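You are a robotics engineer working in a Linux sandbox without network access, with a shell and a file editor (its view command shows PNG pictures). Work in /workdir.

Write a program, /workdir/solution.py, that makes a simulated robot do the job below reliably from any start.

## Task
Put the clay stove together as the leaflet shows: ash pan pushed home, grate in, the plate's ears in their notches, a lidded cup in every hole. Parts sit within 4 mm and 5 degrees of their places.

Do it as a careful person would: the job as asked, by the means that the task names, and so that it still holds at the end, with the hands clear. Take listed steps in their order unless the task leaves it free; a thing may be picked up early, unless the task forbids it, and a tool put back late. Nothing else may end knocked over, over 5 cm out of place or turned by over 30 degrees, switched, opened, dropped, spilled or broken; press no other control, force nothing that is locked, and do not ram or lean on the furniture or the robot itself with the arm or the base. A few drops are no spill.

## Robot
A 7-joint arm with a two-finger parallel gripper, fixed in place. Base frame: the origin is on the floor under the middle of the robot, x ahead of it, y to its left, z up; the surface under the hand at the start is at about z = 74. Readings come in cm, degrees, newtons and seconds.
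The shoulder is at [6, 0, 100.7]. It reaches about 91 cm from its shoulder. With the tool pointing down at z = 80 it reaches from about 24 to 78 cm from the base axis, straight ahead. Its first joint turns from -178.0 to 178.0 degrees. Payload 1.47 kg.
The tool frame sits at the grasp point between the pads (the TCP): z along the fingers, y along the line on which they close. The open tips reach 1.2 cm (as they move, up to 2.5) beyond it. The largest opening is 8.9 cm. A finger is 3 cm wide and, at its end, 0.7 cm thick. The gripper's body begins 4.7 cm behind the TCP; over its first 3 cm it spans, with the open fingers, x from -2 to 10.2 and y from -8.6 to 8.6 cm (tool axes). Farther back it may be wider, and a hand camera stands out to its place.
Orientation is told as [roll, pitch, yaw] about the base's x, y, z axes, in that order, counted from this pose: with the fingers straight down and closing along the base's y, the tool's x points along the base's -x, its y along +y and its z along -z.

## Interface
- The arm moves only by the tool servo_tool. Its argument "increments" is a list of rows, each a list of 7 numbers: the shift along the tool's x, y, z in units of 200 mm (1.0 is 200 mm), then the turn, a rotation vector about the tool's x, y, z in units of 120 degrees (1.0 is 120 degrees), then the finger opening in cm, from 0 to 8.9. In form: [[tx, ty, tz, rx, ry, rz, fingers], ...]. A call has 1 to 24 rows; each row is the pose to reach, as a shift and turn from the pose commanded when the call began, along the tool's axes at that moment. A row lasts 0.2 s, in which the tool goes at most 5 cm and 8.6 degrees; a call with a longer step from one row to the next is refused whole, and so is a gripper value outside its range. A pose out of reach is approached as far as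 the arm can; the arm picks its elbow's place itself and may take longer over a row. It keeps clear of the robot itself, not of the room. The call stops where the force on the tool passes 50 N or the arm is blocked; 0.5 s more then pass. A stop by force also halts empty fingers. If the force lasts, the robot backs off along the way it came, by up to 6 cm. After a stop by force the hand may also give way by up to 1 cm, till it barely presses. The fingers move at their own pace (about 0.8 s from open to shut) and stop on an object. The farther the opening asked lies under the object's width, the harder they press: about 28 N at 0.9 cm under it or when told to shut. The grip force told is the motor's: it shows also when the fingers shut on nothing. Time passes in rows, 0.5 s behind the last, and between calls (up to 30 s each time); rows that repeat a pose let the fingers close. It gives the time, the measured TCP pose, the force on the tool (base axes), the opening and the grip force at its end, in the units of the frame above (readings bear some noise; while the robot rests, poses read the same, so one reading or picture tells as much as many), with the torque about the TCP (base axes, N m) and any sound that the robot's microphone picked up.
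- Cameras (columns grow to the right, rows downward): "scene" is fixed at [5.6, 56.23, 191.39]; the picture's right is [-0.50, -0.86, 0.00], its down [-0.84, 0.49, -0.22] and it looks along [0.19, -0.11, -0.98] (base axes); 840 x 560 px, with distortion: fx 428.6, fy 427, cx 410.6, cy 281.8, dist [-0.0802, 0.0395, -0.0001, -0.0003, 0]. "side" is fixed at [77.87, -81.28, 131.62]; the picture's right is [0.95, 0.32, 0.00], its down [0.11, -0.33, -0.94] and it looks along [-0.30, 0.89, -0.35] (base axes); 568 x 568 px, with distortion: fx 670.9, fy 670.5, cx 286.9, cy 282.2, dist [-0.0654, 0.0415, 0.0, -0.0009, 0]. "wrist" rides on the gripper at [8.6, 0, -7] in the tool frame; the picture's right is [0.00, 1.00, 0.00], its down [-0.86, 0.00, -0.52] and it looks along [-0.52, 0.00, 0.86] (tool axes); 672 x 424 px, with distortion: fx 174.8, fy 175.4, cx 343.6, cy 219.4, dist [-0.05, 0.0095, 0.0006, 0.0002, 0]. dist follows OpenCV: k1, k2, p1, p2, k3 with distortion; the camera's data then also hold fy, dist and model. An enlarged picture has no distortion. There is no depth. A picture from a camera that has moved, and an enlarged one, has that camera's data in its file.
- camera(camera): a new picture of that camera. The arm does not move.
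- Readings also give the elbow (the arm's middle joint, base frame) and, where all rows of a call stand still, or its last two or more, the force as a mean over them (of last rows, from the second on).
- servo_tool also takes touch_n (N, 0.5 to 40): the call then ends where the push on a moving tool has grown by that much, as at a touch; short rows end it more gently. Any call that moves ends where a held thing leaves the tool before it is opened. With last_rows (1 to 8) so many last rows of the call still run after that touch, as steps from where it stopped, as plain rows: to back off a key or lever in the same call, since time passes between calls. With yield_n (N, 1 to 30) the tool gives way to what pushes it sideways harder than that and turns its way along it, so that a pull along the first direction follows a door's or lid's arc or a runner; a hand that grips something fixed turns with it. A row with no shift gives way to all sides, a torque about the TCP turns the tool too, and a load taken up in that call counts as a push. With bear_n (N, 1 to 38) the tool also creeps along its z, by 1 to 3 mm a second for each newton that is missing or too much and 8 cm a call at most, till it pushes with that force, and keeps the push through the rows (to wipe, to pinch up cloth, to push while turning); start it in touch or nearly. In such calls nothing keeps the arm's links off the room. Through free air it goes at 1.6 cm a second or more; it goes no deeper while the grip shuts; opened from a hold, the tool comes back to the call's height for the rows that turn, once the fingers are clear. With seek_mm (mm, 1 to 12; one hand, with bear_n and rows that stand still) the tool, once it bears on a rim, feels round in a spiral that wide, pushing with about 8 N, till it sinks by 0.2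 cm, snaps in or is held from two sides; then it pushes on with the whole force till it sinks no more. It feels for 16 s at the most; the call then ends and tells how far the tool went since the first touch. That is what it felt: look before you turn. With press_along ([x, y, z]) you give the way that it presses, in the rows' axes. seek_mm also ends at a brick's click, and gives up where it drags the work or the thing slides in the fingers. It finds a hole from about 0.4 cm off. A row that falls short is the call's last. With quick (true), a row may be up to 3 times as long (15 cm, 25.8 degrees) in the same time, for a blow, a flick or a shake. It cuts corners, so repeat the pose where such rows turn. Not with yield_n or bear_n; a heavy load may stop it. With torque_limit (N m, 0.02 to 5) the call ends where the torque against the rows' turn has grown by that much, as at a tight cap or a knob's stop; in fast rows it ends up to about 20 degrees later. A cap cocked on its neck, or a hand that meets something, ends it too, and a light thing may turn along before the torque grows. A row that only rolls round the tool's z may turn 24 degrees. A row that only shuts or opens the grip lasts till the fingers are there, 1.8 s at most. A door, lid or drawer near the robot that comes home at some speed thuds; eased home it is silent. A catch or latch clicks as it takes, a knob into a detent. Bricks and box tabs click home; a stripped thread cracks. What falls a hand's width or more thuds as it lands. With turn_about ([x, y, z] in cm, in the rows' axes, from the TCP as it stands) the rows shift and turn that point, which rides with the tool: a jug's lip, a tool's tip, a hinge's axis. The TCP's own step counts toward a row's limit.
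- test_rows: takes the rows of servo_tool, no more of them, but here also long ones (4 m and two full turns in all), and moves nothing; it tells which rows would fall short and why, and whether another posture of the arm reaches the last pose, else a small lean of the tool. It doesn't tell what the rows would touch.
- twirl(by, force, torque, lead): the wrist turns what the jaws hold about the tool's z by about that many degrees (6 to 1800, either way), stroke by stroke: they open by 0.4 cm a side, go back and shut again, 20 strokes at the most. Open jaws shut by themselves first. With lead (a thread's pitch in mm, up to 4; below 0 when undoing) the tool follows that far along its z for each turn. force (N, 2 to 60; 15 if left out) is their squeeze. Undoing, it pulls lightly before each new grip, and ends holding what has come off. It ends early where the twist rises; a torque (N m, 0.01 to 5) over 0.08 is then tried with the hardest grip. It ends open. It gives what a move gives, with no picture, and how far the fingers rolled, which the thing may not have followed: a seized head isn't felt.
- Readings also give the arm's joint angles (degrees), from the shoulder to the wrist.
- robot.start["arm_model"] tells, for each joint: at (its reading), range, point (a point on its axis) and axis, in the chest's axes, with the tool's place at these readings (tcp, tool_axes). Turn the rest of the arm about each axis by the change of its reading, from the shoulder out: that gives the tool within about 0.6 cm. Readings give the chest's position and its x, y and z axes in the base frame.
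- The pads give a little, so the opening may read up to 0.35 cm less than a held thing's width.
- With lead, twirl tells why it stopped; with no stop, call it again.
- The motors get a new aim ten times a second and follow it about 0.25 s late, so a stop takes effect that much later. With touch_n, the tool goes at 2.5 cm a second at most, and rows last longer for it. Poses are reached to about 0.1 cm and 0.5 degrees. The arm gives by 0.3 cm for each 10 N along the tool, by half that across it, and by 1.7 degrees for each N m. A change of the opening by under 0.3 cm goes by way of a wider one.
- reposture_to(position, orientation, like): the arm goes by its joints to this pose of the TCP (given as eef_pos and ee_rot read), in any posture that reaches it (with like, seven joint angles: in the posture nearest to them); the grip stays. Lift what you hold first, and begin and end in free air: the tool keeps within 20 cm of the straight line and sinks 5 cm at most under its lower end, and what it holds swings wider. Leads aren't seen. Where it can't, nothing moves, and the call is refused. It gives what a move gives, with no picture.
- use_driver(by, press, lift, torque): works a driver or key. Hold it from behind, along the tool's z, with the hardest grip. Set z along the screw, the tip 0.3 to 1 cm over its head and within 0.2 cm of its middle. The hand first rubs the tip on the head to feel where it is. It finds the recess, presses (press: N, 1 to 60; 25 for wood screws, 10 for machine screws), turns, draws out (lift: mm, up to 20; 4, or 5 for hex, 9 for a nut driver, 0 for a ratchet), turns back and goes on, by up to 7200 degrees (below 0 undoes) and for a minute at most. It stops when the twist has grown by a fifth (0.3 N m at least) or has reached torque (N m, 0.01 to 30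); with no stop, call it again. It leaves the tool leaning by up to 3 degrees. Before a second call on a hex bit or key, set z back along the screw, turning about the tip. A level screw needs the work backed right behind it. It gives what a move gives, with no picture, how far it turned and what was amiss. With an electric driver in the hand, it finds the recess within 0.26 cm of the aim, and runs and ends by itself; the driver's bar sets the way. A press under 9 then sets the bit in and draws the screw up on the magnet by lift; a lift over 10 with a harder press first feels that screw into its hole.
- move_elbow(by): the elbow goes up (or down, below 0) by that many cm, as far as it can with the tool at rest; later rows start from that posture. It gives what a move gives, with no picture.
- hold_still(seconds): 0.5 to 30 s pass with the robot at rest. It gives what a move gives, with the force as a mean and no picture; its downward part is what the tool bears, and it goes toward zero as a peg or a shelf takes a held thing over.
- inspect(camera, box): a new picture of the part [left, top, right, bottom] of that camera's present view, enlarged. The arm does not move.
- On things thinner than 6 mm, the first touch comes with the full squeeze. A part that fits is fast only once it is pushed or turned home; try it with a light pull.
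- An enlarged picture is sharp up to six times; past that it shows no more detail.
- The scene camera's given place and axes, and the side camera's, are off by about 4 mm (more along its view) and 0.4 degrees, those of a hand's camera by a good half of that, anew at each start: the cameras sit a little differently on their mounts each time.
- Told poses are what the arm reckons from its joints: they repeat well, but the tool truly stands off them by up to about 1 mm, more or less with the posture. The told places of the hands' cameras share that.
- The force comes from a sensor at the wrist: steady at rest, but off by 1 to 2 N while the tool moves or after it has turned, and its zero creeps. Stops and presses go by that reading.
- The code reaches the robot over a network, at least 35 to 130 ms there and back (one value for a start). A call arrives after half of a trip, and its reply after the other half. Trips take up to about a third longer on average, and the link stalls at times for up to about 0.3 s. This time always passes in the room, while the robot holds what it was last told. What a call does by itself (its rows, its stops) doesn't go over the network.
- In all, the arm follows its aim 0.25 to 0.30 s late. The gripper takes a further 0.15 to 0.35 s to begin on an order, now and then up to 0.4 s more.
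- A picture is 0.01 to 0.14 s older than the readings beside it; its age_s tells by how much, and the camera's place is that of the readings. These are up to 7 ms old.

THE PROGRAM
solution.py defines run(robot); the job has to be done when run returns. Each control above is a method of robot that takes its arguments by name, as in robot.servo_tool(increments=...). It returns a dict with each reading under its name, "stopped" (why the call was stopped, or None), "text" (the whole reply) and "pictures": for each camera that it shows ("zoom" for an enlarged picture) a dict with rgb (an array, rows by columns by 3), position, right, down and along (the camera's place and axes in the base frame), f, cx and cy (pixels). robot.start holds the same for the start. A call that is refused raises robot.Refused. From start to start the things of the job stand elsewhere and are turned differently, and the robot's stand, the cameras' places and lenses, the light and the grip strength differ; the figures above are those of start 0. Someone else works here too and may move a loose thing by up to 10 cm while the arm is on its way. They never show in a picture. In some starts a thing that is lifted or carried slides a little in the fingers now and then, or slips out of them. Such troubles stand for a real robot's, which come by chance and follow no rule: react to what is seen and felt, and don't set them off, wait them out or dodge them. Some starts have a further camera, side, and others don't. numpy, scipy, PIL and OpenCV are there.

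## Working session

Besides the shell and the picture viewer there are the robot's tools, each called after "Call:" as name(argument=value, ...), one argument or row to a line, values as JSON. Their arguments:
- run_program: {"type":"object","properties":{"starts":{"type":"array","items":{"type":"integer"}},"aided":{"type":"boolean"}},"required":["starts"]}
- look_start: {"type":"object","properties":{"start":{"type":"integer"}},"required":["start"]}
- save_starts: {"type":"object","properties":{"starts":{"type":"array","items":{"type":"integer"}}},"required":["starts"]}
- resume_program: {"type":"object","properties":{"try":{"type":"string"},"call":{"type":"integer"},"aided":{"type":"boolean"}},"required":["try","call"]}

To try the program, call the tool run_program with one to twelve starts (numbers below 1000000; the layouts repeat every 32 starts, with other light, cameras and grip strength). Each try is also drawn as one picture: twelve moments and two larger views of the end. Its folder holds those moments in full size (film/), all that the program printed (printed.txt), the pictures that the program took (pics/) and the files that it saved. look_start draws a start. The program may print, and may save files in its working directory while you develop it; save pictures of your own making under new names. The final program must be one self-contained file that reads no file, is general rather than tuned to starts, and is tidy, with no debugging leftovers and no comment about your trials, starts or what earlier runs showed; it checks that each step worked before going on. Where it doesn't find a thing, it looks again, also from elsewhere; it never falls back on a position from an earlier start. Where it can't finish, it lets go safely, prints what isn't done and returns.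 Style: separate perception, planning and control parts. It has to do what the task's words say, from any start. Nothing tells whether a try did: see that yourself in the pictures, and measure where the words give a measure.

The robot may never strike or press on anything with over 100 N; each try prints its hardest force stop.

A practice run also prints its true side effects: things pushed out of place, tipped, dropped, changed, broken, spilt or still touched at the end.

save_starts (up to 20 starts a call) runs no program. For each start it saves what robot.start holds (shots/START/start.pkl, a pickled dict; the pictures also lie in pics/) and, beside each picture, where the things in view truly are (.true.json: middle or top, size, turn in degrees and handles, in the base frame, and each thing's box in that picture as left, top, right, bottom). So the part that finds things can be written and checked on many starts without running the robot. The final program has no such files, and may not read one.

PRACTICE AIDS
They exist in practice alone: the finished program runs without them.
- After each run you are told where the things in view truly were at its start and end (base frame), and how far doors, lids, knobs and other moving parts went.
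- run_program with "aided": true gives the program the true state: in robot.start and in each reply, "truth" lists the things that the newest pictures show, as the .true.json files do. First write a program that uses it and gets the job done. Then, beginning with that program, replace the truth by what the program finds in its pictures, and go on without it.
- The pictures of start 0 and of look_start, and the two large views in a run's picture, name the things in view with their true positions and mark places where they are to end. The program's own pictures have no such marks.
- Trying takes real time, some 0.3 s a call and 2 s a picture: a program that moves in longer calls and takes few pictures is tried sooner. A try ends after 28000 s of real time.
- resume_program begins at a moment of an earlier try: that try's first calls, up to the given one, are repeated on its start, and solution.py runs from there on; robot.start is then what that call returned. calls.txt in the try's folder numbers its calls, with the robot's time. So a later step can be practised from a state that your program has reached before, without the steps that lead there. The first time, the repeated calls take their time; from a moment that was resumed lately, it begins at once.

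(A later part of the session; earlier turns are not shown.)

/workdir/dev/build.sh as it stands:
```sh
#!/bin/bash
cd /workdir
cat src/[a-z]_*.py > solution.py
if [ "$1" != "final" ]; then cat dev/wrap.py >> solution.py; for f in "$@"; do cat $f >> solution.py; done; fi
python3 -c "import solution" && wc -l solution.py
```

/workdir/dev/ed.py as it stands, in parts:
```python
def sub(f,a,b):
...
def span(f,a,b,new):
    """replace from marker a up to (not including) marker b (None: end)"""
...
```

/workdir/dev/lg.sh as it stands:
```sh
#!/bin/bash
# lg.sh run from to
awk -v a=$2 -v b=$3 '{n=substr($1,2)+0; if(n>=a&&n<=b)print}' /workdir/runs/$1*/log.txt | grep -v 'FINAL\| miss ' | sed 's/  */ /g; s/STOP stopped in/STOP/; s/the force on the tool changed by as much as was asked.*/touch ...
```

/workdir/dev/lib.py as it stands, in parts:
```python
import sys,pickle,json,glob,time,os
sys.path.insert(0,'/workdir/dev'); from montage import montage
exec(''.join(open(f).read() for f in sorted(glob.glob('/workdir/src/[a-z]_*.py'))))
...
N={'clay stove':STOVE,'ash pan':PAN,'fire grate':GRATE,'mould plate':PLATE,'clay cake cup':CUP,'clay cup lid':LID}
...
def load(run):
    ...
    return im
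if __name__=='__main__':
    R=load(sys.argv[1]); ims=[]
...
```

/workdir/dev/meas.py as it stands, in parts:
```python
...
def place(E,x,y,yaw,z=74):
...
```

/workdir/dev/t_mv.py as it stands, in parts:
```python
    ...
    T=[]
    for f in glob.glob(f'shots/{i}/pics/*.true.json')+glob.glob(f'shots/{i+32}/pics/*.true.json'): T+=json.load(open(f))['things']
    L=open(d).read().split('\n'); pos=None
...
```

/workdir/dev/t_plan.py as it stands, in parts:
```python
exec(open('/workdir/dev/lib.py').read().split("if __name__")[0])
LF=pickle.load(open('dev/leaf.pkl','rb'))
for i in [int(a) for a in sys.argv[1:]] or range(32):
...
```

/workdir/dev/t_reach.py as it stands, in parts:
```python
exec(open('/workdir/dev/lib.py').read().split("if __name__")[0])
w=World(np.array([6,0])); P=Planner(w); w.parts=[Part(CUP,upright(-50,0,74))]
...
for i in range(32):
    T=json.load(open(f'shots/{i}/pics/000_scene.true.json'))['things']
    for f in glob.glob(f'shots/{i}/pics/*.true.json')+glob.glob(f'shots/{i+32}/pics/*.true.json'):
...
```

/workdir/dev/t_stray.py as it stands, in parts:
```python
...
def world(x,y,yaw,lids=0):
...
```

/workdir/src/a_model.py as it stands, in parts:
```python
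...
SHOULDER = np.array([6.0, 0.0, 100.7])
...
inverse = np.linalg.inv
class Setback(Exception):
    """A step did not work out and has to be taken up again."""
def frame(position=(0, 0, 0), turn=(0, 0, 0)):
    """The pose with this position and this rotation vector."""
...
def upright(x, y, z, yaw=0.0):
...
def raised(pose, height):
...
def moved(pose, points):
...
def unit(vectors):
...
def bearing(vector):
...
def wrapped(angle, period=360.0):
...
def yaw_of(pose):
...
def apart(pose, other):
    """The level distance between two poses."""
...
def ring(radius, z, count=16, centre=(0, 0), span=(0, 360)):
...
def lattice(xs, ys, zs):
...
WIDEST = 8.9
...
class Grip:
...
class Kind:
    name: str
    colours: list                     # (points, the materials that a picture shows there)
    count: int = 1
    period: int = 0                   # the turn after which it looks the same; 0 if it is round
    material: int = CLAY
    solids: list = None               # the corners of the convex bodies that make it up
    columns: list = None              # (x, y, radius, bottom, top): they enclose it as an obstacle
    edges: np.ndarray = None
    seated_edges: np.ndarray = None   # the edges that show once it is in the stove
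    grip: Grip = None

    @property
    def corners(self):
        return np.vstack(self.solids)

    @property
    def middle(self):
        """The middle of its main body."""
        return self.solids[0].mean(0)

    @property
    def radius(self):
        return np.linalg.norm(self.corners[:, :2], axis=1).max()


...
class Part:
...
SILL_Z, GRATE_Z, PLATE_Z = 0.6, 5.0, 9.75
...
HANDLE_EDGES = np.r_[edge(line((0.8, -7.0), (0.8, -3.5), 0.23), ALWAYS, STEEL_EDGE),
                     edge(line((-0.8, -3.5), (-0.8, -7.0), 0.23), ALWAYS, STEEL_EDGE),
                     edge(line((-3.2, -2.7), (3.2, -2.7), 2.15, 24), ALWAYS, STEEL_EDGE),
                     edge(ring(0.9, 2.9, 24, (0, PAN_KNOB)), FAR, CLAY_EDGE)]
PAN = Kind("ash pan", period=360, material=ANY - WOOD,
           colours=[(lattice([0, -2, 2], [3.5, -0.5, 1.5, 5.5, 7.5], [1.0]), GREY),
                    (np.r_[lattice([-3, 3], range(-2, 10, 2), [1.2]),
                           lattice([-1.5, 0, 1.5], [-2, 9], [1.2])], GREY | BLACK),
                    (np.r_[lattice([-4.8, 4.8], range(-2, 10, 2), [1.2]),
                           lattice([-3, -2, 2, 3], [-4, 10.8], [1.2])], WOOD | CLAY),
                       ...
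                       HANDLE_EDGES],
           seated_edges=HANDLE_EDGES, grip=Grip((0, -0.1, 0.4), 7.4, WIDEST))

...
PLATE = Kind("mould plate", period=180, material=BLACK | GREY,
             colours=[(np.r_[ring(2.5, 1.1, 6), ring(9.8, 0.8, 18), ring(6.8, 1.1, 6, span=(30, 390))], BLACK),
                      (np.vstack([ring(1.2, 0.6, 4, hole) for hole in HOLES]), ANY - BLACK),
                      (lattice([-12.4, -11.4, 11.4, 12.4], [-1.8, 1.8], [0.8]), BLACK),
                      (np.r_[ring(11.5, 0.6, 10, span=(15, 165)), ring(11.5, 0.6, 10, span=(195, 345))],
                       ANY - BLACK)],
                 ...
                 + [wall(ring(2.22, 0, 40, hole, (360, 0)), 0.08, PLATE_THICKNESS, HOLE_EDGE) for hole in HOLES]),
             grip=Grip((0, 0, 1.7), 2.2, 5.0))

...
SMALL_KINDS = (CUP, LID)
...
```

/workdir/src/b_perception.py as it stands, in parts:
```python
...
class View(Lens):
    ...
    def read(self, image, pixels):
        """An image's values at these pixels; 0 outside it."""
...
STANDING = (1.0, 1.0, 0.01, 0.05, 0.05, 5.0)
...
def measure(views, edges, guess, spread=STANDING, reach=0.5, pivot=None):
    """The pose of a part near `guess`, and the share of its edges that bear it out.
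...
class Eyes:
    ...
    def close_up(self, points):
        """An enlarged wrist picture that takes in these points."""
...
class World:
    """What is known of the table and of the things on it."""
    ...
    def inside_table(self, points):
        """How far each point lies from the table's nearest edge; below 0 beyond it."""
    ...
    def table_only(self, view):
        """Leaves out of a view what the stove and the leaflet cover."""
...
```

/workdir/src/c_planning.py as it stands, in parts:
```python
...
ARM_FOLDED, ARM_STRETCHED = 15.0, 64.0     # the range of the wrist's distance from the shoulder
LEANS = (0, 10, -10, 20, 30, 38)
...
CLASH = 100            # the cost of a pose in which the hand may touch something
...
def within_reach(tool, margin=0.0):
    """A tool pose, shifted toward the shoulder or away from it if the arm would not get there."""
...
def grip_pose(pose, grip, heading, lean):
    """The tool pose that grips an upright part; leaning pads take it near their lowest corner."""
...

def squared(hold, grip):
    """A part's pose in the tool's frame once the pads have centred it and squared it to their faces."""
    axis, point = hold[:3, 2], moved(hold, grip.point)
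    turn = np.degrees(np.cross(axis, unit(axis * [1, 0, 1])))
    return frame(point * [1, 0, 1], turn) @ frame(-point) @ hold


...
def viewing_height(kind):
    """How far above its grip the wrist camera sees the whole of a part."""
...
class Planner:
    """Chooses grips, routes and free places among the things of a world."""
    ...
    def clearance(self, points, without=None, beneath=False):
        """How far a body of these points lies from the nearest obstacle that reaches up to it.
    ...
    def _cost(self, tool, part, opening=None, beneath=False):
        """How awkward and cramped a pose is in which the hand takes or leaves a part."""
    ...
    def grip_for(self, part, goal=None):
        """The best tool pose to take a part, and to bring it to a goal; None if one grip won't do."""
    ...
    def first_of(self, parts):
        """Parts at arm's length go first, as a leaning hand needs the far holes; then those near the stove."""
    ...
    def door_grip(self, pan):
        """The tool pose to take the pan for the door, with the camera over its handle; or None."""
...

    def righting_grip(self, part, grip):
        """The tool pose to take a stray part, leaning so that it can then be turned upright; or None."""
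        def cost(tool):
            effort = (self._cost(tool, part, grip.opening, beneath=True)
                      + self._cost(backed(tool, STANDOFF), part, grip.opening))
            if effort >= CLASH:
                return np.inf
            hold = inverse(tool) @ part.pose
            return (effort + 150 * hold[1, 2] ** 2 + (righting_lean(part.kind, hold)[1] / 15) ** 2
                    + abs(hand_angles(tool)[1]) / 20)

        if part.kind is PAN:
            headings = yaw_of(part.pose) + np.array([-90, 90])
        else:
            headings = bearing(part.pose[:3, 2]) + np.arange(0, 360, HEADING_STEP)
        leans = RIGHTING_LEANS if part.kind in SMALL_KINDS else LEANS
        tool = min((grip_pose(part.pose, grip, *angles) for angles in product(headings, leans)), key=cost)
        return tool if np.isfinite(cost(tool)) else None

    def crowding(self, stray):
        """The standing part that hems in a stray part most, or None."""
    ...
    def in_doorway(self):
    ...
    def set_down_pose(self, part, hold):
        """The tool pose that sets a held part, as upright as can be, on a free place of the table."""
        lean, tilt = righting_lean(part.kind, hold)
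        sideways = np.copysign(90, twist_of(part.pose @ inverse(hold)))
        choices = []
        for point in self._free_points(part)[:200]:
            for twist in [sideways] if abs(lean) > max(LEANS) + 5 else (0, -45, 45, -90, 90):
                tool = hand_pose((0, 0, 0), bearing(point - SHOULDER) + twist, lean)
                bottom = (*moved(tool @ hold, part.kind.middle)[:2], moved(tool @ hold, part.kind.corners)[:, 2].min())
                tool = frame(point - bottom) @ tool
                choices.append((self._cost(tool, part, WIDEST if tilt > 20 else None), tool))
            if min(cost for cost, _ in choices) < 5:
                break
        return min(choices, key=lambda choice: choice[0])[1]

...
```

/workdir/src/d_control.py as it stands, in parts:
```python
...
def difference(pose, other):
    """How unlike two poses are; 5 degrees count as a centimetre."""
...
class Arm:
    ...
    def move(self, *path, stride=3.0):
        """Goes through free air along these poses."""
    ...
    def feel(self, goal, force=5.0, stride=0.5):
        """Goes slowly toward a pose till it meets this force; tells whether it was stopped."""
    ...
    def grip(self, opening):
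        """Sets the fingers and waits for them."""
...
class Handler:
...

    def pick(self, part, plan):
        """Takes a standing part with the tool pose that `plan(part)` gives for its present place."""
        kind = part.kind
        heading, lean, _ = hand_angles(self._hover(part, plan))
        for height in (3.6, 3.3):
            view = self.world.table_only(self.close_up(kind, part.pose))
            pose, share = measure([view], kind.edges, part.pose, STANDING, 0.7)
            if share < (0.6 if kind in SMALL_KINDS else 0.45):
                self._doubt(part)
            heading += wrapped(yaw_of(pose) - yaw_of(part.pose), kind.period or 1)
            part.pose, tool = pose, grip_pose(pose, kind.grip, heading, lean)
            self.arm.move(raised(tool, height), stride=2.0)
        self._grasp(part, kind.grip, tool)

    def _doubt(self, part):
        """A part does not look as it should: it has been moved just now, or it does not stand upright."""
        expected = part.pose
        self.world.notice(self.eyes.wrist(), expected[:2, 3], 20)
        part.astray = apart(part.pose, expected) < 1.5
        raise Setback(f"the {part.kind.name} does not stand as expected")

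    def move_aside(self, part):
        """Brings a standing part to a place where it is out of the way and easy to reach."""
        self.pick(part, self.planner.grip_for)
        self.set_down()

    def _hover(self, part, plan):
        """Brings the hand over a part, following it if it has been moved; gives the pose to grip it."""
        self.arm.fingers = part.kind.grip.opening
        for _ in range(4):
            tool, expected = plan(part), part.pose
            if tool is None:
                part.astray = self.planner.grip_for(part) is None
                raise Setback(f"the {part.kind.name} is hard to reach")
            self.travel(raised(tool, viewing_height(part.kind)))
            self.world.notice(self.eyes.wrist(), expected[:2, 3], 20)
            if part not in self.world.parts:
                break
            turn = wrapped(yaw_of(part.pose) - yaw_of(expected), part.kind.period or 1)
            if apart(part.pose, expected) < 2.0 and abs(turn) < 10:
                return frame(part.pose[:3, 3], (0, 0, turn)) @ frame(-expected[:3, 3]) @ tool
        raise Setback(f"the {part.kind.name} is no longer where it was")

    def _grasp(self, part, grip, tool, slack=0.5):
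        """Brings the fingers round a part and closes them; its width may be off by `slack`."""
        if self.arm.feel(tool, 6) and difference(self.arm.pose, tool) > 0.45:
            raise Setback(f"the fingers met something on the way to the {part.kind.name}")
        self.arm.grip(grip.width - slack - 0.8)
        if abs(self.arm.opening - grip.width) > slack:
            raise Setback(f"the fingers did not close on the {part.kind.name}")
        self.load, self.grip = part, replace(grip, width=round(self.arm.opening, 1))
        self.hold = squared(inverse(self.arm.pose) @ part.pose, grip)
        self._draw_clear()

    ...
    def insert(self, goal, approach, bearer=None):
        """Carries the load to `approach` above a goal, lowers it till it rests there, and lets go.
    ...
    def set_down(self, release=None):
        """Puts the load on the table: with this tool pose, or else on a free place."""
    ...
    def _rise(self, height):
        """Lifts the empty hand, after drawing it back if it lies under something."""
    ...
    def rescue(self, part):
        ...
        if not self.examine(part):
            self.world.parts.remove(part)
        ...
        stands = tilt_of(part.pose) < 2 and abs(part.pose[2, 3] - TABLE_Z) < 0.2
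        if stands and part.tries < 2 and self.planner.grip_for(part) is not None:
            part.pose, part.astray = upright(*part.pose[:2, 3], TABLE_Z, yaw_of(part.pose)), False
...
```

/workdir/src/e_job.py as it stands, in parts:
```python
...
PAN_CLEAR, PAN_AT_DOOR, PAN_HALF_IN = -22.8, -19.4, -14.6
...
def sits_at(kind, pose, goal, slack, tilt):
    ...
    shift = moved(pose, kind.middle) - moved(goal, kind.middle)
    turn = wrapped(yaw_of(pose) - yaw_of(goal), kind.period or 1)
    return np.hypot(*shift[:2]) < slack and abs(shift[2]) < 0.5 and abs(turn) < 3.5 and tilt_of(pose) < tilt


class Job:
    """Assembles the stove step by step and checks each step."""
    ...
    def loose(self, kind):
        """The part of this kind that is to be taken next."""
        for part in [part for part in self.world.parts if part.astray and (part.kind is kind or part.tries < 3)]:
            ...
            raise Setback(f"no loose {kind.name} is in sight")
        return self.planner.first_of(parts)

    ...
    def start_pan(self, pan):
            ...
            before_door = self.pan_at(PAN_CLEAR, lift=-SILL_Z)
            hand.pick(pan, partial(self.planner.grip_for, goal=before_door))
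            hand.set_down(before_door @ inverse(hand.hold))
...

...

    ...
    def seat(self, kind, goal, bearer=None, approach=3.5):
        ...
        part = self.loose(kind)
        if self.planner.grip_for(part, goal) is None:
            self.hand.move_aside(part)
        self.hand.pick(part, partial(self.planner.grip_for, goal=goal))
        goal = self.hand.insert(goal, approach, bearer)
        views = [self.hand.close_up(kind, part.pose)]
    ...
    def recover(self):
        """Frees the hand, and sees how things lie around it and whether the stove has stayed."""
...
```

```bash
cd /workdir && cp -r src /tmp/src_035 && python3 - <<'E'
import sys; sys.path.insert(0,'/workdir/dev')
from ed import *
sub('A','''    grip: Grip = None

    @property
    def corners''','''    grip: Grip = None
    hollows: np.ndarray = ()          # points at which the shut fingers can hook it

    @property
    def corners''')
sub('A','''seated_edges=HANDLE_EDGES, grip=Grip((0, -0.1, 0.4), 7.4, WIDEST))''','''seated_edges=HANDLE_EDGES, grip=Grip((0, -0.1, 0.4), 7.4, WIDEST),
           hollows=lattice([-0.8, 0.8], [0.2, 6.8], [0.7]))''')
sub('A','''grip=Grip((0, 0, 1.7), 2.2, 5.0))''','''grip=Grip((0, 0, 1.7), 2.2, 5.0), hollows=ring(6.8, 0.35, 6))''')
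sub('C','''def squared(hold, grip):''','''def turn_between(kind, before, after):
    """How far a standing part has turned from one pose to another, as far as that shows."""
    return wrapped(yaw_of(after) - yaw_of(before), kind.period or 1)


def following(tool, kind, before, after):
    """The tool pose that keeps its place on a standing part which goes from one pose to another."""
    return upright(*after[:3, 3], turn_between(kind, before, after)) @ frame(-before[:3, 3]) @ tool


def squared(hold, grip):''')
sub('C','''    def righting_grip(self, part, grip):''','''    def tow(self, part):
        """The shift, of up to 10 cm, by which a standing part can slide freely toward the robot."""
        inward = unit((SHOULDER - part.pose[:3, 3]) * [1, 1, 0])
        for length in range(11):
            ahead = frame((length + 1) * inward) @ part.pose
            if (self.clearance(moved(ahead, part.kind.corners), part) < 0
                    or self.world.inside_table(moved(ahead, part.kind.middle)) < 4):
                break
        return length * inward

    def hook_pose(self, part):
        """The tool pose that hooks a far part to slide it nearer; or None."""
        if apart(part.pose, frame(SHOULDER)) < ARM_STRETCHED or np.linalg.norm(self.tow(part)) < 2.5:
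            return None
        heading = bearing(part.pose[:3, 3] - SHOULDER)
        tools = [grip_pose(part.pose, Grip(point, 0, 0), heading, max(LEANS)) for point in part.kind.hollows]
        return min((tool for tool in tools if self._cost(tool, part) < CLASH), key=wrist_distance, default=None)

    def can_fetch(self, part):
        return self.grip_for(part) is not None or self.hook_pose(part) is not None

    def righting_grip(self, part, grip):''')
span('D','''    def pick(self, part, plan):''','''    def _doubt(self, part):''','''    def pick(self, part, plan):
        """Takes a standing part with the tool pose that `plan(part)` gives for its present place."""
        self._grasp(part, part.kind.grip, self._aim(part, plan))

    def move_aside(self, part):
        """Brings a standing part to a place where it is out of the way and easy to reach."""
        self.pick(part, self.planner.grip_for)
        self.set_down()

    def draw_near(self, part):
        """Hooks a part that stands too far off to be gripped, and slides it toward the robot."""
        tool = self._aim(part, self.planner.hook_pose)
        self.arm.grip(0)
        self._reach_in(part, tool)
        self.arm.feel(frame(self.planner.tow(part)) @ tool, 15)
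        part.pose = frame((self.arm.pose - tool)[:3, 3] * [1, 1, 0]) @ part.pose
        self._rise(viewing_height(part.kind))

    def _aim(self, part, plan):
        """Brings the hand close over a standing part and measures it; gives the tool pose to go to."""
        kind, tool = part.kind, self._hover(part, plan)
        for height in (3.6, 3.3):
            view = self.world.table_only(self.close_up(kind, part.pose))
            pose, share = measure([view], kind.edges, part.pose, STANDING, 0.7)
            if share < (0.6 if kind in SMALL_KINDS else 0.45):
                self._doubt(part)
            part.pose, tool = pose, following(tool, kind, part.pose, pose)
            self.arm.move(raised(tool, height), stride=2.0)
        return tool

''')
sub('D','''    def move_aside(self, part):
        """Brings a standing part to a place where it is out of the way and easy to reach."""
        self.pick(part, self.planner.grip_for)
        self.set_down()

    def _hover(''','''    def _hover(''')
sub('D','part.astray = self.planner.grip_for(part) is None','part.astray = not self.planner.can_fetch(part)')
sub('D','''            turn = wrapped(yaw_of(part.pose) - yaw_of(expected), part.kind.period or 1)
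            if apart(part.pose, expected) < 2.0 and abs(turn) < 10:
                return frame(part.pose[:3, 3], (0, 0, turn)) @ frame(-expected[:3, 3]) @ tool
''','''            if apart(part.pose, expected) < 2.0 and abs(turn_between(part.kind, expected, part.pose)) < 10:
                return following(tool, part.kind, expected, part.pose)
''')
sub('D','''    def _grasp(self, part, grip, tool, slack=0.5):
        """Brings the fingers round a part and closes them; its width may be off by `slack`."""
        if self.arm.feel(tool, 6) and difference(self.arm.pose, tool) > 0.45:
            raise Setback(f"the fingers met something on the way to the {part.kind.name}")
''','''    def _reach_in(self, part, tool):
        if self.arm.feel(tool, 6) and difference(self.arm.pose, tool) > 0.45:
            raise Setback(f"the fingers met something on the way to the {part.kind.name}")

    def _grasp(self, part, grip, tool, slack=0.5):
        """Brings the fingers round a part and closes them; its width may be off by `slack`."""
        self._reach_in(part, tool)
''')
sub('D','if stands and part.tries < 2 and self.planner.grip_for(part) is not None:','if stands and part.tries < 2 and self.planner.can_fetch(part):')
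sub('E','''        return self.planner.first_of(parts)''','''        part = self.planner.first_of(parts)
        if self.planner.hook_pose(part) is not None and self.planner.grip_for(part) is None:
            self.hand.draw_near(part)
        return part''')
sub('E','''"""The part of this kind that is to be taken next."""''','''"""The part of this kind that is to be taken next, stood up and brought within reach if need be."""''')
sub('E','''    turn = wrapped(yaw_of(pose) - yaw_of(goal), kind.period or 1)
''','''    turn = turn_between(kind, goal, pose)
''')
E
dev/build.sh
cat > dev/t_mover.py <<'E'
exec(open('/workdir/dev/lib.py').read().split("if __name__")[0])
LF=pickle.load(open('dev/leaf.pkl','rb')); rng=np.random.default_rng(int(sys.argv[1])); C=Counter()
for i in range(int(sys.argv[1]),32,2):
    T=json.load(open(f'shots/{i}/pics/000_scene.true.json'))['things']
    for f in glob.glob(f'shots/{i}/pics/*.true.json')+glob.glob(f'shots/{i+32}/pics/*.true.json'):
        for o in json.load(open(f))['things']:
            if o['name'] in N and not any(np.linalg.norm(np.subtract(o['centre'],q['centre']))<3 for q in T): T.append(o)
    w=World(np.array([6,0])); w.leaflet,w.table=LF[i]; w.stove=upright(*T[0]['centre'][:2],74,T[0]['yaw'])
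    w.parts=[Part(N[o['name']],upright(*o['centre'][:2],74,o['yaw'])) for o in T[1:]]
    P=Planner(w)
    for p in w.parts:
        home=p.pose; n=0
        for _ in range(60):
            if n>=(10 if p.kind in(PAN,PLATE) else 2): break
            a=rng.uniform(0,6.283); d=rng.uniform(5,10)
            p.pose=upright(home[0,3]+d*np.cos(a),home[1,3]+d*np.sin(a),74,yaw_of(home)+rng.uniform(-15,15))
            c=moved(p.pose,p.kind.corners)
            if P.clearance(c,p)<0.3 or w.inside_table(c).min()<0: continue
            n+=1; keep=p.pose; tag='ok'; hooks=0
            while P.hook_pose(p) is not None and P.grip_for(p) is None and hooks<3: p.pose=frame(P.tow(p)*0.85)@p.pose; hooks+=1; tag='hook%d'%hooks
            if P.grip_for(p) is None: tag='far' if apart(p.pose,frame(SHOULDER))>84 else 'crowded' if P.crowding(p) else 'NONE'
            elif p.kind is PAN and P.door_grip(p) is None:
                others=w.parts; w.parts=[q for q in others if q not in P.in_doorway()]
                if P.grip_for(p,w.stove@upright(0,PAN_CLEAR,0)) is None: tag='norestage'
                w.parts=others
            C[p.kind.name,tag]+=1
            if tag[:4] not in('ok','hook'): print(i,p.kind.name,tag,hooks,keep[:2,3],'yaw %.0f r %.0f stove %.0f'%(yaw_of(keep),apart(keep,frame(SHOULDER)),apart(keep,w.stove)),flush=True)
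        p.pose=home
print(sorted(C.items()))
E
export OMP_NUM_THREADS=1; time (python3 dev/t_mover.py 0 > /tmp/a.txt & python3 dev/t_mover.py 1 > /tmp/b.txt; wait); cat /tmp/a.txt /tmp/b.txt
```

```text
1957 solution.py
0 ash pan crowded 0 [ 2.42 63.84] yaw 33 r 64 stove 34
6 ash pan norestage 0 [-7.75 78.05] yaw -133 r 79 stove 46
6 ash pan norestage 0 [-11.85  76.33] yaw -140 r 78 stove 49
6 ash pan norestage 0 [-4.23 80.22] yaw -134 r 81 stove 45
12 ash pan norestage 0 [-0.08 80.13] yaw -139 r 80 stove 50
12 ash pan norestage 0 [ 0.96 78.52] yaw -130 r 79 stove 48
12 ash pan norestage 0 [ 1.51 78.95] yaw -134 r 79 stove 48
12 ash pan norestage 1 [ 0.79 83.84] yaw -119 r 84 stove 51
12 ash pan norestage 0 [ 3.93 79.25] yaw -126 r 79 stove 46
16 ash pan norestage 0 [45.26 63.06] yaw 6 r 74 stove 48
16 ash pan norestage 0 [47.69 66.51] yaw 9 r 78 stove 52
16 ash pan norestage 0 [47.13 64.2 ] yaw 15 r 76 stove 49
16 ash pan norestage 0 [43.66 68.1 ] yaw 1 r 78 stove 53
16 ash pan norestage 0 [45.24 65.  ] yaw 2 r 76 stove 50
[(('ash pan', 'crowded'), 1), (('ash pan', 'hook1'), 5), (('ash pan', 'norestage'), 13), (('ash pan', 'ok'), 131), (('cup', 'ok'), 192), (('grate', 'ok'), 32), (('lid', 'ok'), 192), (('mould plate', 'hook1'), 26), (('mould plate', 'ok'), 134)]
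7 ash pan norestage 0 [ 4.45 79.41] yaw -139 r 79 stove 48
7 ash pan norestage 0 [-3.78 78.34] yaw -124 r 79 stove 54
11 cup far 0 [92.14 16.57] yaw -146 r 88 stove 53
11 cup far 0 [93.19  8.72] yaw -151 r 88 stove 58
[(('ash pan', 'hook1'), 6), (('ash pan', 'norestage'), 2), (('ash pan', 'ok'), 152), (('cup', 'far'), 2), (('cup', 'ok'), 190), (('grate', 'ok'), 32), (('lid', 'ok'), 192), (('mould plate', 'hook1'), 22), (('mould plate', 'ok'), 138)]
real	2m25.810s
user	4m36.457s
sys	0m0.185s
```

```bash
cd /workdir && python3 - <<'E'
import sys; sys.path.insert(0,'/workdir/dev')
from ed import *
sub('D','''    def draw_near(self, part):''','''    def pick_for(self, part, goal):
        """Takes a standing part so that it can be brought to a goal, if need be by way of a free place."""
        if self.planner.grip_for(part, goal) is None:
            self.move_aside(part)
        self.pick(part, partial(self.planner.grip_for, goal=goal))

    def draw_near(self, part):''')
sub('E','''            hand.pick(pan, partial(self.planner.grip_for, goal=before_door))''','''            hand.pick_for(pan, before_door)''')
sub('E','''        if self.planner.grip_for(part, goal) is None:
            self.hand.move_aside(part)
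        self.hand.pick(part, partial(self.planner.grip_for, goal=goal))
''','''        self.hand.pick_for(part, goal)
''')
span('/workdir/dev/t_mover.py',"            elif p.kind is PAN and P.door_grip","            C[p.kind.name,tag]",'''            elif p.kind is not PAN or P.door_grip(p) is None:
                others=w.parts; w.parts=[q for q in others if q is p or q not in P.in_doorway()]
                g=w.stove@(upright(0,PAN_CLEAR,0) if p.kind is PAN else upright(0,0,PLATE_Z))
                if P.grip_for(p,g) is None:
                    h=inverse(P.grip_for(p))@p.pose; r=P.set_down_pose(p,h); p.pose=r@h; tag+='+aside'
                    if P._cost(r,p)>=CLASH or P.clearance(moved(p.pose,p.kind.corners),p)<0 or w.inside_table(moved(p.pose,p.kind.middle))<4: tag='badplace'
                    if P.grip_for(p,g) is None: tag='norestage'
                w.parts=others
''')
sub('/workdir/dev/t_mover.py',"else 2): break","else 0): break")
sub('/workdir/dev/t_mover.py',"tag[:4] not in('ok','hook')","tag[:2] not in('ok','ho')")
sub('/workdir/dev/t_mover.py',"rng.uniform(-15,15))","rng.uniform(-15,15)*(12 if n>6 else 1))")
E
dev/build.sh
export OMP_NUM_THREADS=1; time (python3 dev/t_mover.py 0 > /tmp/a.txt & python3 dev/t_mover.py 1 > /tmp/b.txt; wait); cat /tmp/a.txt /tmp/b.txt
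```

```text
1961 solution.py
0 ash pan crowded 0 [ 2.42 63.84] yaw 33 r 64 stove 34
6 ash pan norestage 0 [-8.04 79.17] yaw -146 r 80 stove 47
6 ash pan norestage 0 [-8.7 76.5] yaw -137 r 78 stove 46
8 mould plate far 0 [ 96.43 -16.16] yaw -79 r 92 stove 48
12 ash pan norestage 0 [ 0.16 79.17] yaw -133 r 79 stove 49
12 ash pan norestage 0 [ 0.45 80.1 ] yaw -133 r 80 stove 49
12 ash pan norestage 1 [ 3.81 79.22] yaw -124 r 79 stove 46
12 ash pan norestage 0 [-0.09 81.68] yaw -175 r 82 stove 51
[(('ash pan', 'crowded'), 1), (('ash pan', 'hook1'), 8), (('ash pan', 'hook2'), 1), (('ash pan', 'norestage'), 6), (('ash pan', 'ok'), 131), (('ash pan', 'ok+aside'), 3), (('mould plate', 'far'), 1), (('mould plate', 'hook1'), 17), (('mould plate', 'ok'), 142)]
3 ash pan badplace 0 [-11.47  73.74] yaw -113 r 76 stove 49
3 ash pan badplace 0 [-6.25 74.14] yaw 122 r 75 stove 45
7 ash pan crowded 0 [ 9.61 75.28] yaw -106 r 75 stove 42
[(('ash pan', 'badplace'), 2), (('ash pan', 'crowded'), 1), (('ash pan', 'hook1'), 2), (('ash pan', 'ok'), 155), (('mould plate', 'hook1'), 20), (('mould plate', 'ok'), 140)]
real	2m1.021s
user	3m57.130s
sys	0m0.197s
```

```bash
cd /workdir && python3 - <<'E'
import sys; sys.path.insert(0,'/workdir/dev')
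from ed import *
sub('D','''        """Takes a standing part so that it can be brought to a goal, if need be by way of a free place."""
        if self.planner.grip_for(part, goal) is None:
            self.move_aside(part)
''','''        """Takes a standing part so that it can be brought to a goal; if need be, it is first moved nearer."""
        if self.planner.grip_for(part, goal) is None:
            if self.planner.hook_pose(part) is None:
                self.move_aside(part)
            else:
                self.draw_near(part)
''')
sub('D','Hooks a part that stands too far off to be gripped, and slides it toward the robot.','Hooks a far part with the shut fingers and slides it toward the robot.')
sub('E','''        part = self.planner.first_of(parts)
        if self.planner.hook_pose(part) is not None and self.planner.grip_for(part) is None:
            self.hand.draw_near(part)
        return part''','''        return self.planner.first_of(parts)''')
sub('E','''"""The part of this kind that is to be taken next, stood up and brought within reach if need be."""''','''"""The part of this kind that is to be taken next."""''')
span('/workdir/dev/t_mover.py',"            while P.hook_pose(p)","            C[p.kind.name,tag]",'''            others=w.parts; w.parts=[q for q in others if q is p or q not in P.in_doorway()]
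            g=w.stove@(upright(0,PAN_CLEAR,0) if p.kind is PAN else upright(0,0,PLATE_Z))
            for hooks in range(4):
                if p.kind is PAN and P.door_grip(p) is not None or P.grip_for(p,g) is not None: break
                if P.hook_pose(p) is not None: p.pose=frame(P.tow(p)*0.85)@p.pose; tag+='+hook'
                elif P.grip_for(p) is None: tag='X'+tag+('crowded' if P.crowding(p) else 'NONE'); break
                else:
                    h=inverse(P.grip_for(p))@p.pose; r=P.set_down_pose(p,h); p.pose=r@h; tag+='+aside'
                    q=P._cost(r,p),P.clearance(moved(p.pose,p.kind.corners),p),w.inside_table(moved(p.pose,p.kind.middle))
                    if q[0]>=CLASH or q[1]<0 or q[2]<4: tag='X'+tag+'badplace'; print(np.array(q),p.pose[:2,3]); break
            else: tag='X'+tag
            w.parts=others
''')
E
dev/build.sh
export OMP_NUM_THREADS=1; time (python3 dev/t_mover.py 0 > /tmp/a.txt & python3 dev/t_mover.py 1 > /tmp/b.txt; wait); cat /tmp/a.txt /tmp/b.txt
```

```text
1961 solution.py
0 ash pan Xokcrowded 0 [ 2.42 63.84] yaw 33 r 64 stove 34
8 mould plate Xokcrowded 0 [ 96.43 -16.16] yaw -79 r 92 stove 48
[(('ash pan', 'Xokcrowded'), 1), (('ash pan', 'ok'), 131), (('ash pan', 'ok+hook'), 16), (('ash pan', 'ok+hook+aside+hook'), 1), (('ash pan', 'ok+hook+hook'), 1), (('mould plate', 'Xokcrowded'), 1), (('mould plate', 'ok'), 142), (('mould plate', 'ok+hook'), 17)]
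[ 0.   -1.1  13.07] [ 7.86 61.64]
3 ash pan Xok+asidebadplace 0 [-6.25 74.14] yaw 122 r 75 stove 45
7 ash pan Xokcrowded 0 [ 9.61 75.28] yaw -106 r 75 stove 42
[(('ash pan', 'Xok+asidebadplace'), 1), (('ash pan', 'Xokcrowded'), 1), (('ash pan', 'ok'), 155), (('ash pan', 'ok+hook'), 3), (('mould plate', 'ok'), 140), (('mould plate', 'ok+hook'), 20)]
real	1m42.952s
user	3m21.617s
sys	0m0.159s
```

```bash
cd /workdir && python3 - <<'E'
import sys; sys.path.insert(0,'/workdir/dev')
from ed import *
sub('C','''                choices.append((self._cost(tool, part, WIDEST if tilt > 20 else None), tool))''','''                is_taken = self.clearance(moved(tool @ hold, part.kind.corners), part) < 0.5
                choices.append((self._cost(tool, part, WIDEST if tilt > 20 else None) + CLASH * is_taken, tool))''')
E
cat > dev/far.py <<'E'

# ---- DEV: the robot itself first slides the plate outward, to test draw_near ----
_fit_plate=Job.fit_plate
def _fp(s):
    if not hasattr(s,'pushed') and abs(s.world.stove[0,3]-38)+abs(s.world.stove[1,3]-48.4)>0.5:
        s.pushed=1; p=s.loose(PLATE)
        tool=s.hand._aim(p,s.planner.hook_pose); s.arm.grip(0); s.hand._reach_in(p,tool)
        out=unit((p.pose[:3,3]-SHOULDER)*[1,1,0]); goal=within_reach(frame(12*out)@tool,0.3)
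        s.arm.feel(goal,15); p.pose=frame((s.arm.pose-tool)[:3,3]*[1,1,0])@p.pose; s.hand._rise(10); s.recover()
    _fit_plate(s)
Job.fit_plate=_fp
Job.fit_cups=Job.fit_lids=lambda s:None
E
dev/build.sh dev/far.py
```

```text
1974 solution.py
```

Call:
run_program(
  starts=[5004,5006,5007,5000],
  aided=true,
)

```text
start 5004: the program ran to its end; ended at 261 s after 141 calls; force stops 0; side effects: none; picture: runs/036_start5004/film.png
truly, at the start (base frame, cm): clay stove middle [38.0, 48.4, 79.3], turned -47.0 degrees; ash pan middle [-3.0, 75.2, 75.6], turned -131.0 degrees; fire grate middle [10.0, 58.2, 75.7], turned 132.0 degrees; mould plate middle [24.9, 76.5, 76.2], turned 39.0 degrees; clay cake cup middle [31.1, 28.9, 75.2], turned -62.0 degrees; clay cup lid middle [41.6, 14.1, 75.7], turned -122.0 degrees; clay cake cup middle [57.1, 39.5, 75.2], turned -168.0 degrees; clay cup lid middle [67.9, 31.6, 75.7], turned 151.0 degrees; clay cake cup middle [69.1, 4.2, 75.2], turned -49.0 degrees; clay cup lid middle [73.2, 11.5, 75.7], turned 78.0 degrees; clay cake cup middle [46.7, 25.9, 75.2], turned 164.0 degrees; clay cup lid middle [18.0, 40.8, 75.7], turned 22.0 degrees; clay cake cup middle [34.9, 21.2, 75.2], turned 53.0 degrees; clay cup lid middle [50.6, 11.3, 75.7], turned 54.0 degrees; clay cake cup middle [61.4, 18.4, 75.2], turned -54.0 degrees; clay cup lid middle [60.5, -0.5, 75.7], turned -167.0 degrees
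truly, at the end (base frame, cm): clay stove middle [38.0, 48.4, 79.3], turned -47.0 degrees; ash pan middle [33.9, 44.7, 76.2], turned -47.0 degrees; fire grate middle [38.0, 48.4, 80.7], turned 100.0 degrees; mould plate middle [38.0, 48.4, 85.9], turned -47.0 degrees; clay cake cup middle [53.0, 30.9, 75.2], turned -44.0 degrees; clay cup lid middle [41.6, 14.1, 75.7], turned -122.0 degrees; clay cake cup middle [57.1, 39.5, 75.2], turned -168.0 degrees; clay cup lid middle [67.9, 31.6, 75.7], turned 151.0 degrees; clay cake cup middle [69.1, 4.2, 75.2], turned -49.0 degrees; clay cup lid middle [73.2, 11.5, 75.7], turned 78.0 degrees; clay cake cup middle [46.7, 25.9, 75.2], turned 164.0 degrees; clay cup lid middle [16.1, 42.9, 75.7], turned 24.0 degrees; clay cake cup middle [34.9, 21.2, 75.2], turned 53.0 degrees; clay cup lid middle [50.6, 11.3, 75.7], turned 54.0 degrees; clay cake cup middle [61.4, 18.4, 75.2], turned -54.0 degrees; clay cup lid middle [60.5, -0.5, 75.7], turned -167.0 degrees
The stove is put together.

start 5006: the program ran to its end; ended at 250 s after 143 calls; force stops 0; side effects: none; picture: runs/036_start5006/film.png
truly, at the start (base frame, cm): clay stove middle [36.5, 48.5, 79.3], turned -41.0 degrees; ash pan middle [-1.1, 67.0, 75.6], turned 37.0 degrees; fire grate middle [13.2, 46.1, 75.7], turned -49.0 degrees; mould plate middle [24.1, 78.0, 76.2], turned 149.0 degrees; clay cake cup middle [66.3, 14.1, 75.2], turned 156.0 degrees; clay cup lid middle [52.3, 27.6, 75.7], turned 134.0 degrees; clay cake cup middle [56.3, 41.3, 75.2], turned 121.0 degrees; clay cup lid middle [23.3, 33.8, 75.7], turned 160.0 degrees; clay cake cup middle [72.3, 24.1, 75.2], turned 175.0 degrees; clay cup lid middle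 [43.7, 25.6, 75.7], turned -133.0 degrees; clay cake cup middle [50.0, 35.6, 75.2], turned -40.0 degrees; clay cup lid middle [29.9, 26.0, 75.7], turned -41.0 degrees; clay cake cup middle [60.2, 29.9, 75.2], turned -40.0 degrees; clay cup lid middle [37.9, 17.7, 75.7], turned -7.0 degrees; clay cake cup middle [56.8, 4.5, 75.2], turned 120.0 degrees; clay cup lid middle [53.5, 17.8, 75.7], turned 150.0 degrees
truly, at the end (base frame, cm): clay stove middle [36.5, 48.5, 79.3], turned -41.0 degrees; ash pan middle [32.9, 44.3, 76.2], turned -41.0 degrees; fire grate middle [36.6, 48.6, 80.7], turned -75.0 degrees; mould plate middle [36.6, 48.4, 85.9], turned 139.0 degrees; clay cake cup middle [66.3, 14.1, 75.2], turned 156.0 degrees; clay cup lid middle [52.3, 27.6, 75.7], turned 134.0 degrees; clay cake cup middle [56.3, 41.3, 75.2], turned 121.0 degrees; clay cup lid middle [15.3, 57.8, 75.7], turned 134.0 degrees; clay cake cup middle [72.3, 24.1, 75.2], turned 175.0 degrees; clay cup lid middle [43.7, 25.6, 75.7], turned -133.0 degrees; clay cake cup middle [50.0, 35.6, 75.2], turned -40.0 degrees; clay cup lid middle [29.9, 26.0, 75.7], turned -41.0 degrees; clay cake cup middle [60.2, 29.9, 75.2], turned -40.0 degrees; clay cup lid middle [37.9, 17.7, 75.7], turned -7.0 degrees; clay cake cup middle [56.8, 4.5, 75.2], turned 120.0 degrees; clay cup lid middle [53.5, 17.8, 75.7], turned 150.0 degrees
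The stove is put together.

start 5007: the program ran to its end; ended at 242 s after 133 calls; force stops 1, the hardest at 50 N; side effects: none; picture: runs/036_start5007/film.png
truly, at the start (base frame, cm): clay stove middle [35.4, 49.5, 79.3], turned -45.0 degrees; ash pan middle [-1.1, 60.7, 75.6], turned 46.0 degrees; fire grate middle [12.1, 47.5, 75.7], turned -52.0 degrees; mould plate middle [11.5, 79.9, 76.2], turned 27.0 degrees; clay cake cup middle [44.7, 22.9, 75.2], turned 60.0 degrees; clay cup lid middle [31.3, 24.1, 75.7], turned -38.0 degrees; clay cake cup middle [59.3, 35.0, 75.2], turned -21.0 degrees; clay cup lid middle [74.3, 21.6, 75.7], turned -37.0 degrees; clay cake cup middle [67.1, 29.4, 75.2], turned -35.0 degrees; clay cup lid middle [51.6, 17.0, 75.7], turned -45.0 degrees; clay cake cup middle [46.6, 34.7, 75.2], turned -99.0 degrees; clay cup lid middle [19.4, 37.2, 75.7], turned -59.0 degrees; clay cake cup middle [52.4, 26.4, 75.2], turned 128.0 degrees; clay cup lid middle [37.8, 17.8, 75.7], turned 63.0 degrees; clay cake cup middle [61.2, 17.6, 75.2], turned -140.0 degrees; clay cup lid middle [54.6, 6.7, 75.7], turned 68.0 degrees
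truly, at the end (base frame, cm): clay stove middle [35.4, 49.5, 79.3], turned -45.0 degrees; ash pan middle [31.4, 45.7, 76.2], turned -45.0 degrees; fire grate middle [35.3, 49.5, 80.7], turned -79.0 degrees; mould plate middle [35.3, 49.5, 85.9], turned -45.0 degrees; clay cake cup middle [44.7, 22.9, 75.2], turned 60.0 degrees; clay cup lid middle [31.3, 24.1, 75.7], turned -38.0 degrees; clay cake cup middle [59.3, 35.0, 75.2], turned -21.0 degrees; clay cup lid middle [74.3, 21.6, 75.7], turned -37.0 degrees; clay cake cup middle [67.1, 29.4, 75.2], turned -35.0 degrees; clay cup lid middle [51.6, 17.0, 75.7], turned -45.0 degrees; clay cake cup middle [46.6, 34.7, 75.2], turned -99.0 degrees; clay cup lid middle [15.4, 59.2, 75.7], turned -68.0 degrees; clay cake cup middle [52.4, 26.4, 75.2], turned 128.0 degrees; clay cup lid middle [37.8, 17.8, 75.7], turned 63.0 degrees; clay cake cup middle [61.2, 17.6, 75.2], turned -140.0 degrees; clay cup lid middle [54.6, 6.7, 75.7], turned 68.0 degrees
The stove is put together.

start 5000: the program ran to its end; ended at 251 s after 141 calls; force stops 0; side effects: none; picture: runs/036_start5000/film.png
truly, at the start (base frame, cm): clay stove middle [51.6, -33.1, 79.3], turned -141.0 degrees; ash pan middle [70.2, 7.5, 75.6], turned -34.0 degrees; fire grate middle [56.2, -5.9, 75.7], turned -140.0 degrees; mould plate middle [87.3, -15.3, 76.2], turned -87.0 degrees; clay cake cup middle [47.1, -54.9, 75.2], turned -159.0 degrees; clay cup lid middle [28.4, -45.1, 75.7], turned -136.0 degrees; clay cake cup middle [36.4, -63.1, 75.2], turned -38.0 degrees; clay cup lid middle [17.6, -41.4, 75.7], turned -155.0 degrees; clay cake cup middle [20.2, -70.8, 75.2], turned 103.0 degrees; clay cup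 lid middle [36.6, -23.3, 75.7], turned -46.0 degrees; clay cake cup middle [29.8, -28.9, 75.2], turned -148.0 degrees; clay cup lid middle [37.3, -47.3, 75.7], turned -69.0 degrees; clay cake cup middle [7.8, -47.4, 75.2], turned 138.0 degrees; clay cup lid middle [12.6, -54.4, 75.7], turned 176.0 degrees; clay cake cup middle [22.9, -61.5, 75.2], turned -39.0 degrees; clay cup lid middle [21.1, -50.4, 75.7], turned -126.0 degrees
truly, at the end (base frame, cm): clay stove middle [51.6, -33.1, 79.3], turned -141.0 degrees; ash pan middle [48.1, -28.8, 76.2], turned -141.0 degrees; fire grate middle [51.6, -33.1, 80.7], turned -175.0 degrees; mould plate middle [51.5, -33.1, 85.9], turned -140.0 degrees; clay cake cup middle [47.1, -54.9, 75.2], turned -159.0 degrees; clay cup lid middle [28.4, -45.1, 75.7], turned -136.0 degrees; clay cake cup middle [36.4, -63.1, 75.2], turned -38.0 degrees; clay cup lid middle [17.6, -41.4, 75.7], turned -155.0 degrees; clay cake cup middle [20.2, -70.8, 75.2], turned 103.0 degrees; clay cup lid middle [24.7, -35.3, 75.7], turned -78.0 degrees; clay cake cup middle [29.8, -28.9, 75.2], turned -148.0 degrees; clay cup lid middle [37.3, -47.3, 75.7], turned -69.0 degrees; clay cake cup middle [7.8, -47.4, 75.2], turned 138.0 degrees; clay cup lid middle [12.6, -54.4, 75.7], turned 176.0 degrees; clay cake cup middle [22.9, -61.5, 75.2], turned -39.0 degrees; clay cup lid middle [21.1, -50.4, 75.7], turned -126.0 degrees
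The stove is put together.
```

```bash
cd /workdir && for r in 036_start5004 036_start5007; do echo $r; n=$(grep -m1 "> draw_near" runs/$r/log.txt | sed 's/^\[//; s/ .*//'); dev/lg.sh $r $((n-(r==036_start5007?0:8))) $((n+16)) 190 2>/dev/null| grep -v "world\|held" ; done 2>&1 | head -5; for r in 036_start5004 036_start5007 036_start5006 036_start5000; do echo $r; grep -E "draw_near|CHANGED|SETBACK|50 N" runs/$r/log.txt | sed 's/  */ /g' | cut -c1-260; done
```

```text
036_start5004
bash: line 205: 036_start5004: value too great for base (error token is "036_start5004")
036_start5007
bash: line 205: 036_start5007: value too great for base (error token is "036_start5007")
036_start5004
[84 162] CHANGED h pan [27.2, 38.5, 76.0] yaw -47.0 tilt 2 z [74.0, 77.9]
[91 177] CHANGED h pan [33.3, 44.2, 76.2] yaw -46.0 tilt 0 z [74.6, 77.8]
[92 180] CHANGED h pan [33.9, 44.7, 76.2] yaw -47.0 tilt 0 z [74.6, 77.8]
036_start5007
[59 118] CHANGED h pan [25.0, 39.3, 76.0] yaw -45.0 tilt 2 z [74.0, 78.0]
[66 133] CHANGED h pan [30.8, 45.1, 76.2] yaw -45.0 tilt 0 z [74.6, 77.8]
[67 136] CHANGED h pan [31.4, 45.7, 76.2] yaw -45.0 tilt 0 z [74.6, 77.8]
[102 191] . servo 22 15 [15.11, 82.11, 77.59] [-0.1, 37.9, -93.7] F [2.0, -1.9, 1.2] w 0.0 q [76, 70, 12, 56, -19, 17, 6] STOP stopped in row 21: the force on the tool passed its limit at 50 N (the readings are from after the stop); the commanded pose is now t
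[102 191] CHANGED plate [10.4, 85.1, 76.2] yaw 54.0 tilt 0 z [74.0, 78.4]
[103 193] . servo 8 [15.16, 82.06, 87.67] [-0.1, 38.1, -93.6] F [0.1, 0.1, 0.0] w 0.0 q [75, 59, 15, 60, -18, 24, 5] {'stops so far': '1, the hardest at 50 N'} 
[104 194] . servo 1 [15.15, 82.06, 87.65] [-0.1, 38.1, -93.6] F [0.1, 0.2, 0.0] w 1.28 q [75, 59, 15, 60, -18, 24, 5] {'stops so far': '1, the hardest at 50 N'} 
[105 196] . servo 6 [15.11, 82.06, 93.96] [-0.2, 38.1, -93.7] F [0.1, -0.1, -0.1] w 1.28 q [74, 55, 16, 57, -17, 32, 4] {'stops so far': '1, the hardest at 50 N'} 
[108 201] . servo 16 [35.37, 49.5, 100.59] [-0.2, 0.2, -120.7] F [0.0, 0.1, 0.0] w 8.87 q [49, 20, 13, 85, -4, 75, 3] {'stops so far': '1, the hardest at 50 N'} 
[111 209] . servo 19 [10.37, 84.37, 90.78] [0.2, 37.8, -95.5] F [0.4, 0.1, 0.0] w 5.0 q [81, 64, 14, 46, -21, 35, 12] {'stops so far': '1, the hardest at 50 N'} 
[115 212] . servo 7 [10.27, 84.47, 82.19] [0.2, 37.9, -96.0] F [0.1, 0.5, 0.3] w 5.0 q [82, 71, 11, 45, -22, 27, 15] {'stops so far': '1, the hardest at 50 N'} 
[118 215] . servo 3 [10.35, 84.51, 81.96] [-0.4, 38.1, -96.9] F [0.0, 0.3, 0.2] w 5.0 q [82, 72, 11, 45, -22, 26, 15] {'stops so far': '1, the hardest at 50 N'} 
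[119 217] . servo 9 6 [10.36, 84.53, 78.56] [0.2, 37.8, -96.2] F [0.0, 0.1, -0.1] w 5.0 q [83, 76, 11, 42, -22, 25, 15] {'stops so far': '1, the hardest at 50 N'} 
[120 218] . servo 1 [10.35, 84.53, 78.57] [0.1, 37.8, -96.2] F [0.2, 0.3, 0.0] w 2.19 q [83, 76, 11, 42, -22, 25, 15] {'stops so far': '1, the hardest at 50 N'} 
[121 223] . servo 20 [34.64, 49.69, 91.72] [-0.2, 37.5, 164.9] F [-0.5, 0.1, -5.8] w 2.19 q [107, 26, -40, 104, -26, 54, 101] {'stops so far': '1, the hardest at 50 N'} 
[124 226] . servo 3 [34.73, 49.67, 91.58] [0.1, 37.9, 164.1] F [-0.3, 0.3, -5.8] w 2.19 q [106, 27, -40, 104, -26, 55, 101] {'stops so far': '1, the hardest at 50 N'} 
[125 228] . servo 7 4 [34.71, 49.68, 89.45] [0.1, 37.8, 164.6] F [0.2, 0.1, -5.5] w 2.19 q [106, 29, -39, 105, -26, 52, 102] {'stops so far': '1, the hardest at 50 N'} 
[126 231] . servo 15 8 [34.68, 49.74, 88.17] [0.1, 37.6, 164.8] F [-0.2, -0.1, -2.9] w 2.19 q [105, 30, -39, 106, -26, 50, 103] STOP stopped in row 12: the force on the tool changed by as much as was asked; the commanded pose now lies on the row's line, as far
[127 232] . servo 1 [34.64, 49.67, 88.19] [0.8, 37.4, 165.3] F [-0.1, 0.2, 0.1] w 4.96 q [105, 30, -38, 105, -25, 51, 102] {'stops so far': '1, the hardest at 50 N'} 
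[128 235] . servo 9 [34.58, 49.63, 100.5] [0.5, 37.4, 165.2] F [0.0, -0.2, -0.3] w 4.96 q [106, 20, -39, 97, -27, 66, 96] {'stops so far': '1, the hardest at 50 N'} 
[131 237] . servo 1 [34.59, 49.62, 100.46] [0.5, 37.4, 165.2] F [0.0, 0.1, -0.2] w 6.24 q [106, 20, -39, 97, -27, 66, 96] {'stops so far': '1, the hardest at 50 N'} 
[132 238] . servo 3 [34.59, 49.62, 100.46] [0.5, 37.4, 165.2] F [-0.1, 0.0, -0.2] w 6.24 q [106, 20, -39, 97, -27, 66, 96] {'stops so far': '1, the hardest at 50 N'} 
[133 242] . servo 15 [24.99, 32.84, 108.04] [0.1, 0.2, -119.9] F [-0.1, 0.3, -0.2] w 6.24 q [116, -29, -43, 117, -20, 85, 18] {'stops so far': '1, the hardest at 50 N'} 
036_start5006
[52 105] CHANGED h pan [26.9, 37.5, 76.0] yaw -41.0 tilt 2 z [74.0, 77.9]
[59 119] CHANGED h pan [32.4, 43.7, 76.2] yaw -41.0 tilt 0 z [74.6, 77.8]
[60 122] CHANGED h pan [32.9, 44.3, 76.2] yaw -41.0 tilt 0 z [74.6, 77.8]
[96 178] CHANGED plate [28.0, 83.8, 76.2] yaw 113.0 tilt 0 z [74.0, 78.4]
[97 179] CHANGED plate [28.4, 84.3, 76.2] yaw 111.0 tilt 0 z [74.0, 78.4]
[105 191] > draw_near mould plate[28.46 84.46 74. ]
[116 210] CHANGED plate [26.0, 76.1, 76.2] yaw 111.0 tilt 0 z [74.0, 78.4]
[118 213] CHANGED plate [25.9, 75.8, 76.2] yaw 111.0 tilt 0 z [74.0, 78.4]
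036_start5000
[52 105] CHANGED h pan [42.3, -21.8, 76.0] yaw -141.0 tilt 2 z [74.0, 78.0]
[59 120] CHANGED h pan [47.6, -28.2, 76.2] yaw -141.0 tilt 0 z [74.6, 77.8]
[60 123] CHANGED h pan [48.1, -28.8, 76.2] yaw -141.0 tilt 0 z [74.6, 77.8]
[95 178] CHANGED plate [94.1, -15.4, 76.2] yaw -72.0 tilt 0 z [74.0, 78.4]
[103 190] > draw_near mould plate[ 94.1 -15.45 74. ]
[114 210] CHANGED plate [86.3, -15.6, 76.2] yaw -85.0 tilt 0 z [74.0, 78.4]
[115 213] CHANGED plate [86.1, -15.5, 76.2] yaw -86.0 tilt 0 z [74.0, 78.4]
```

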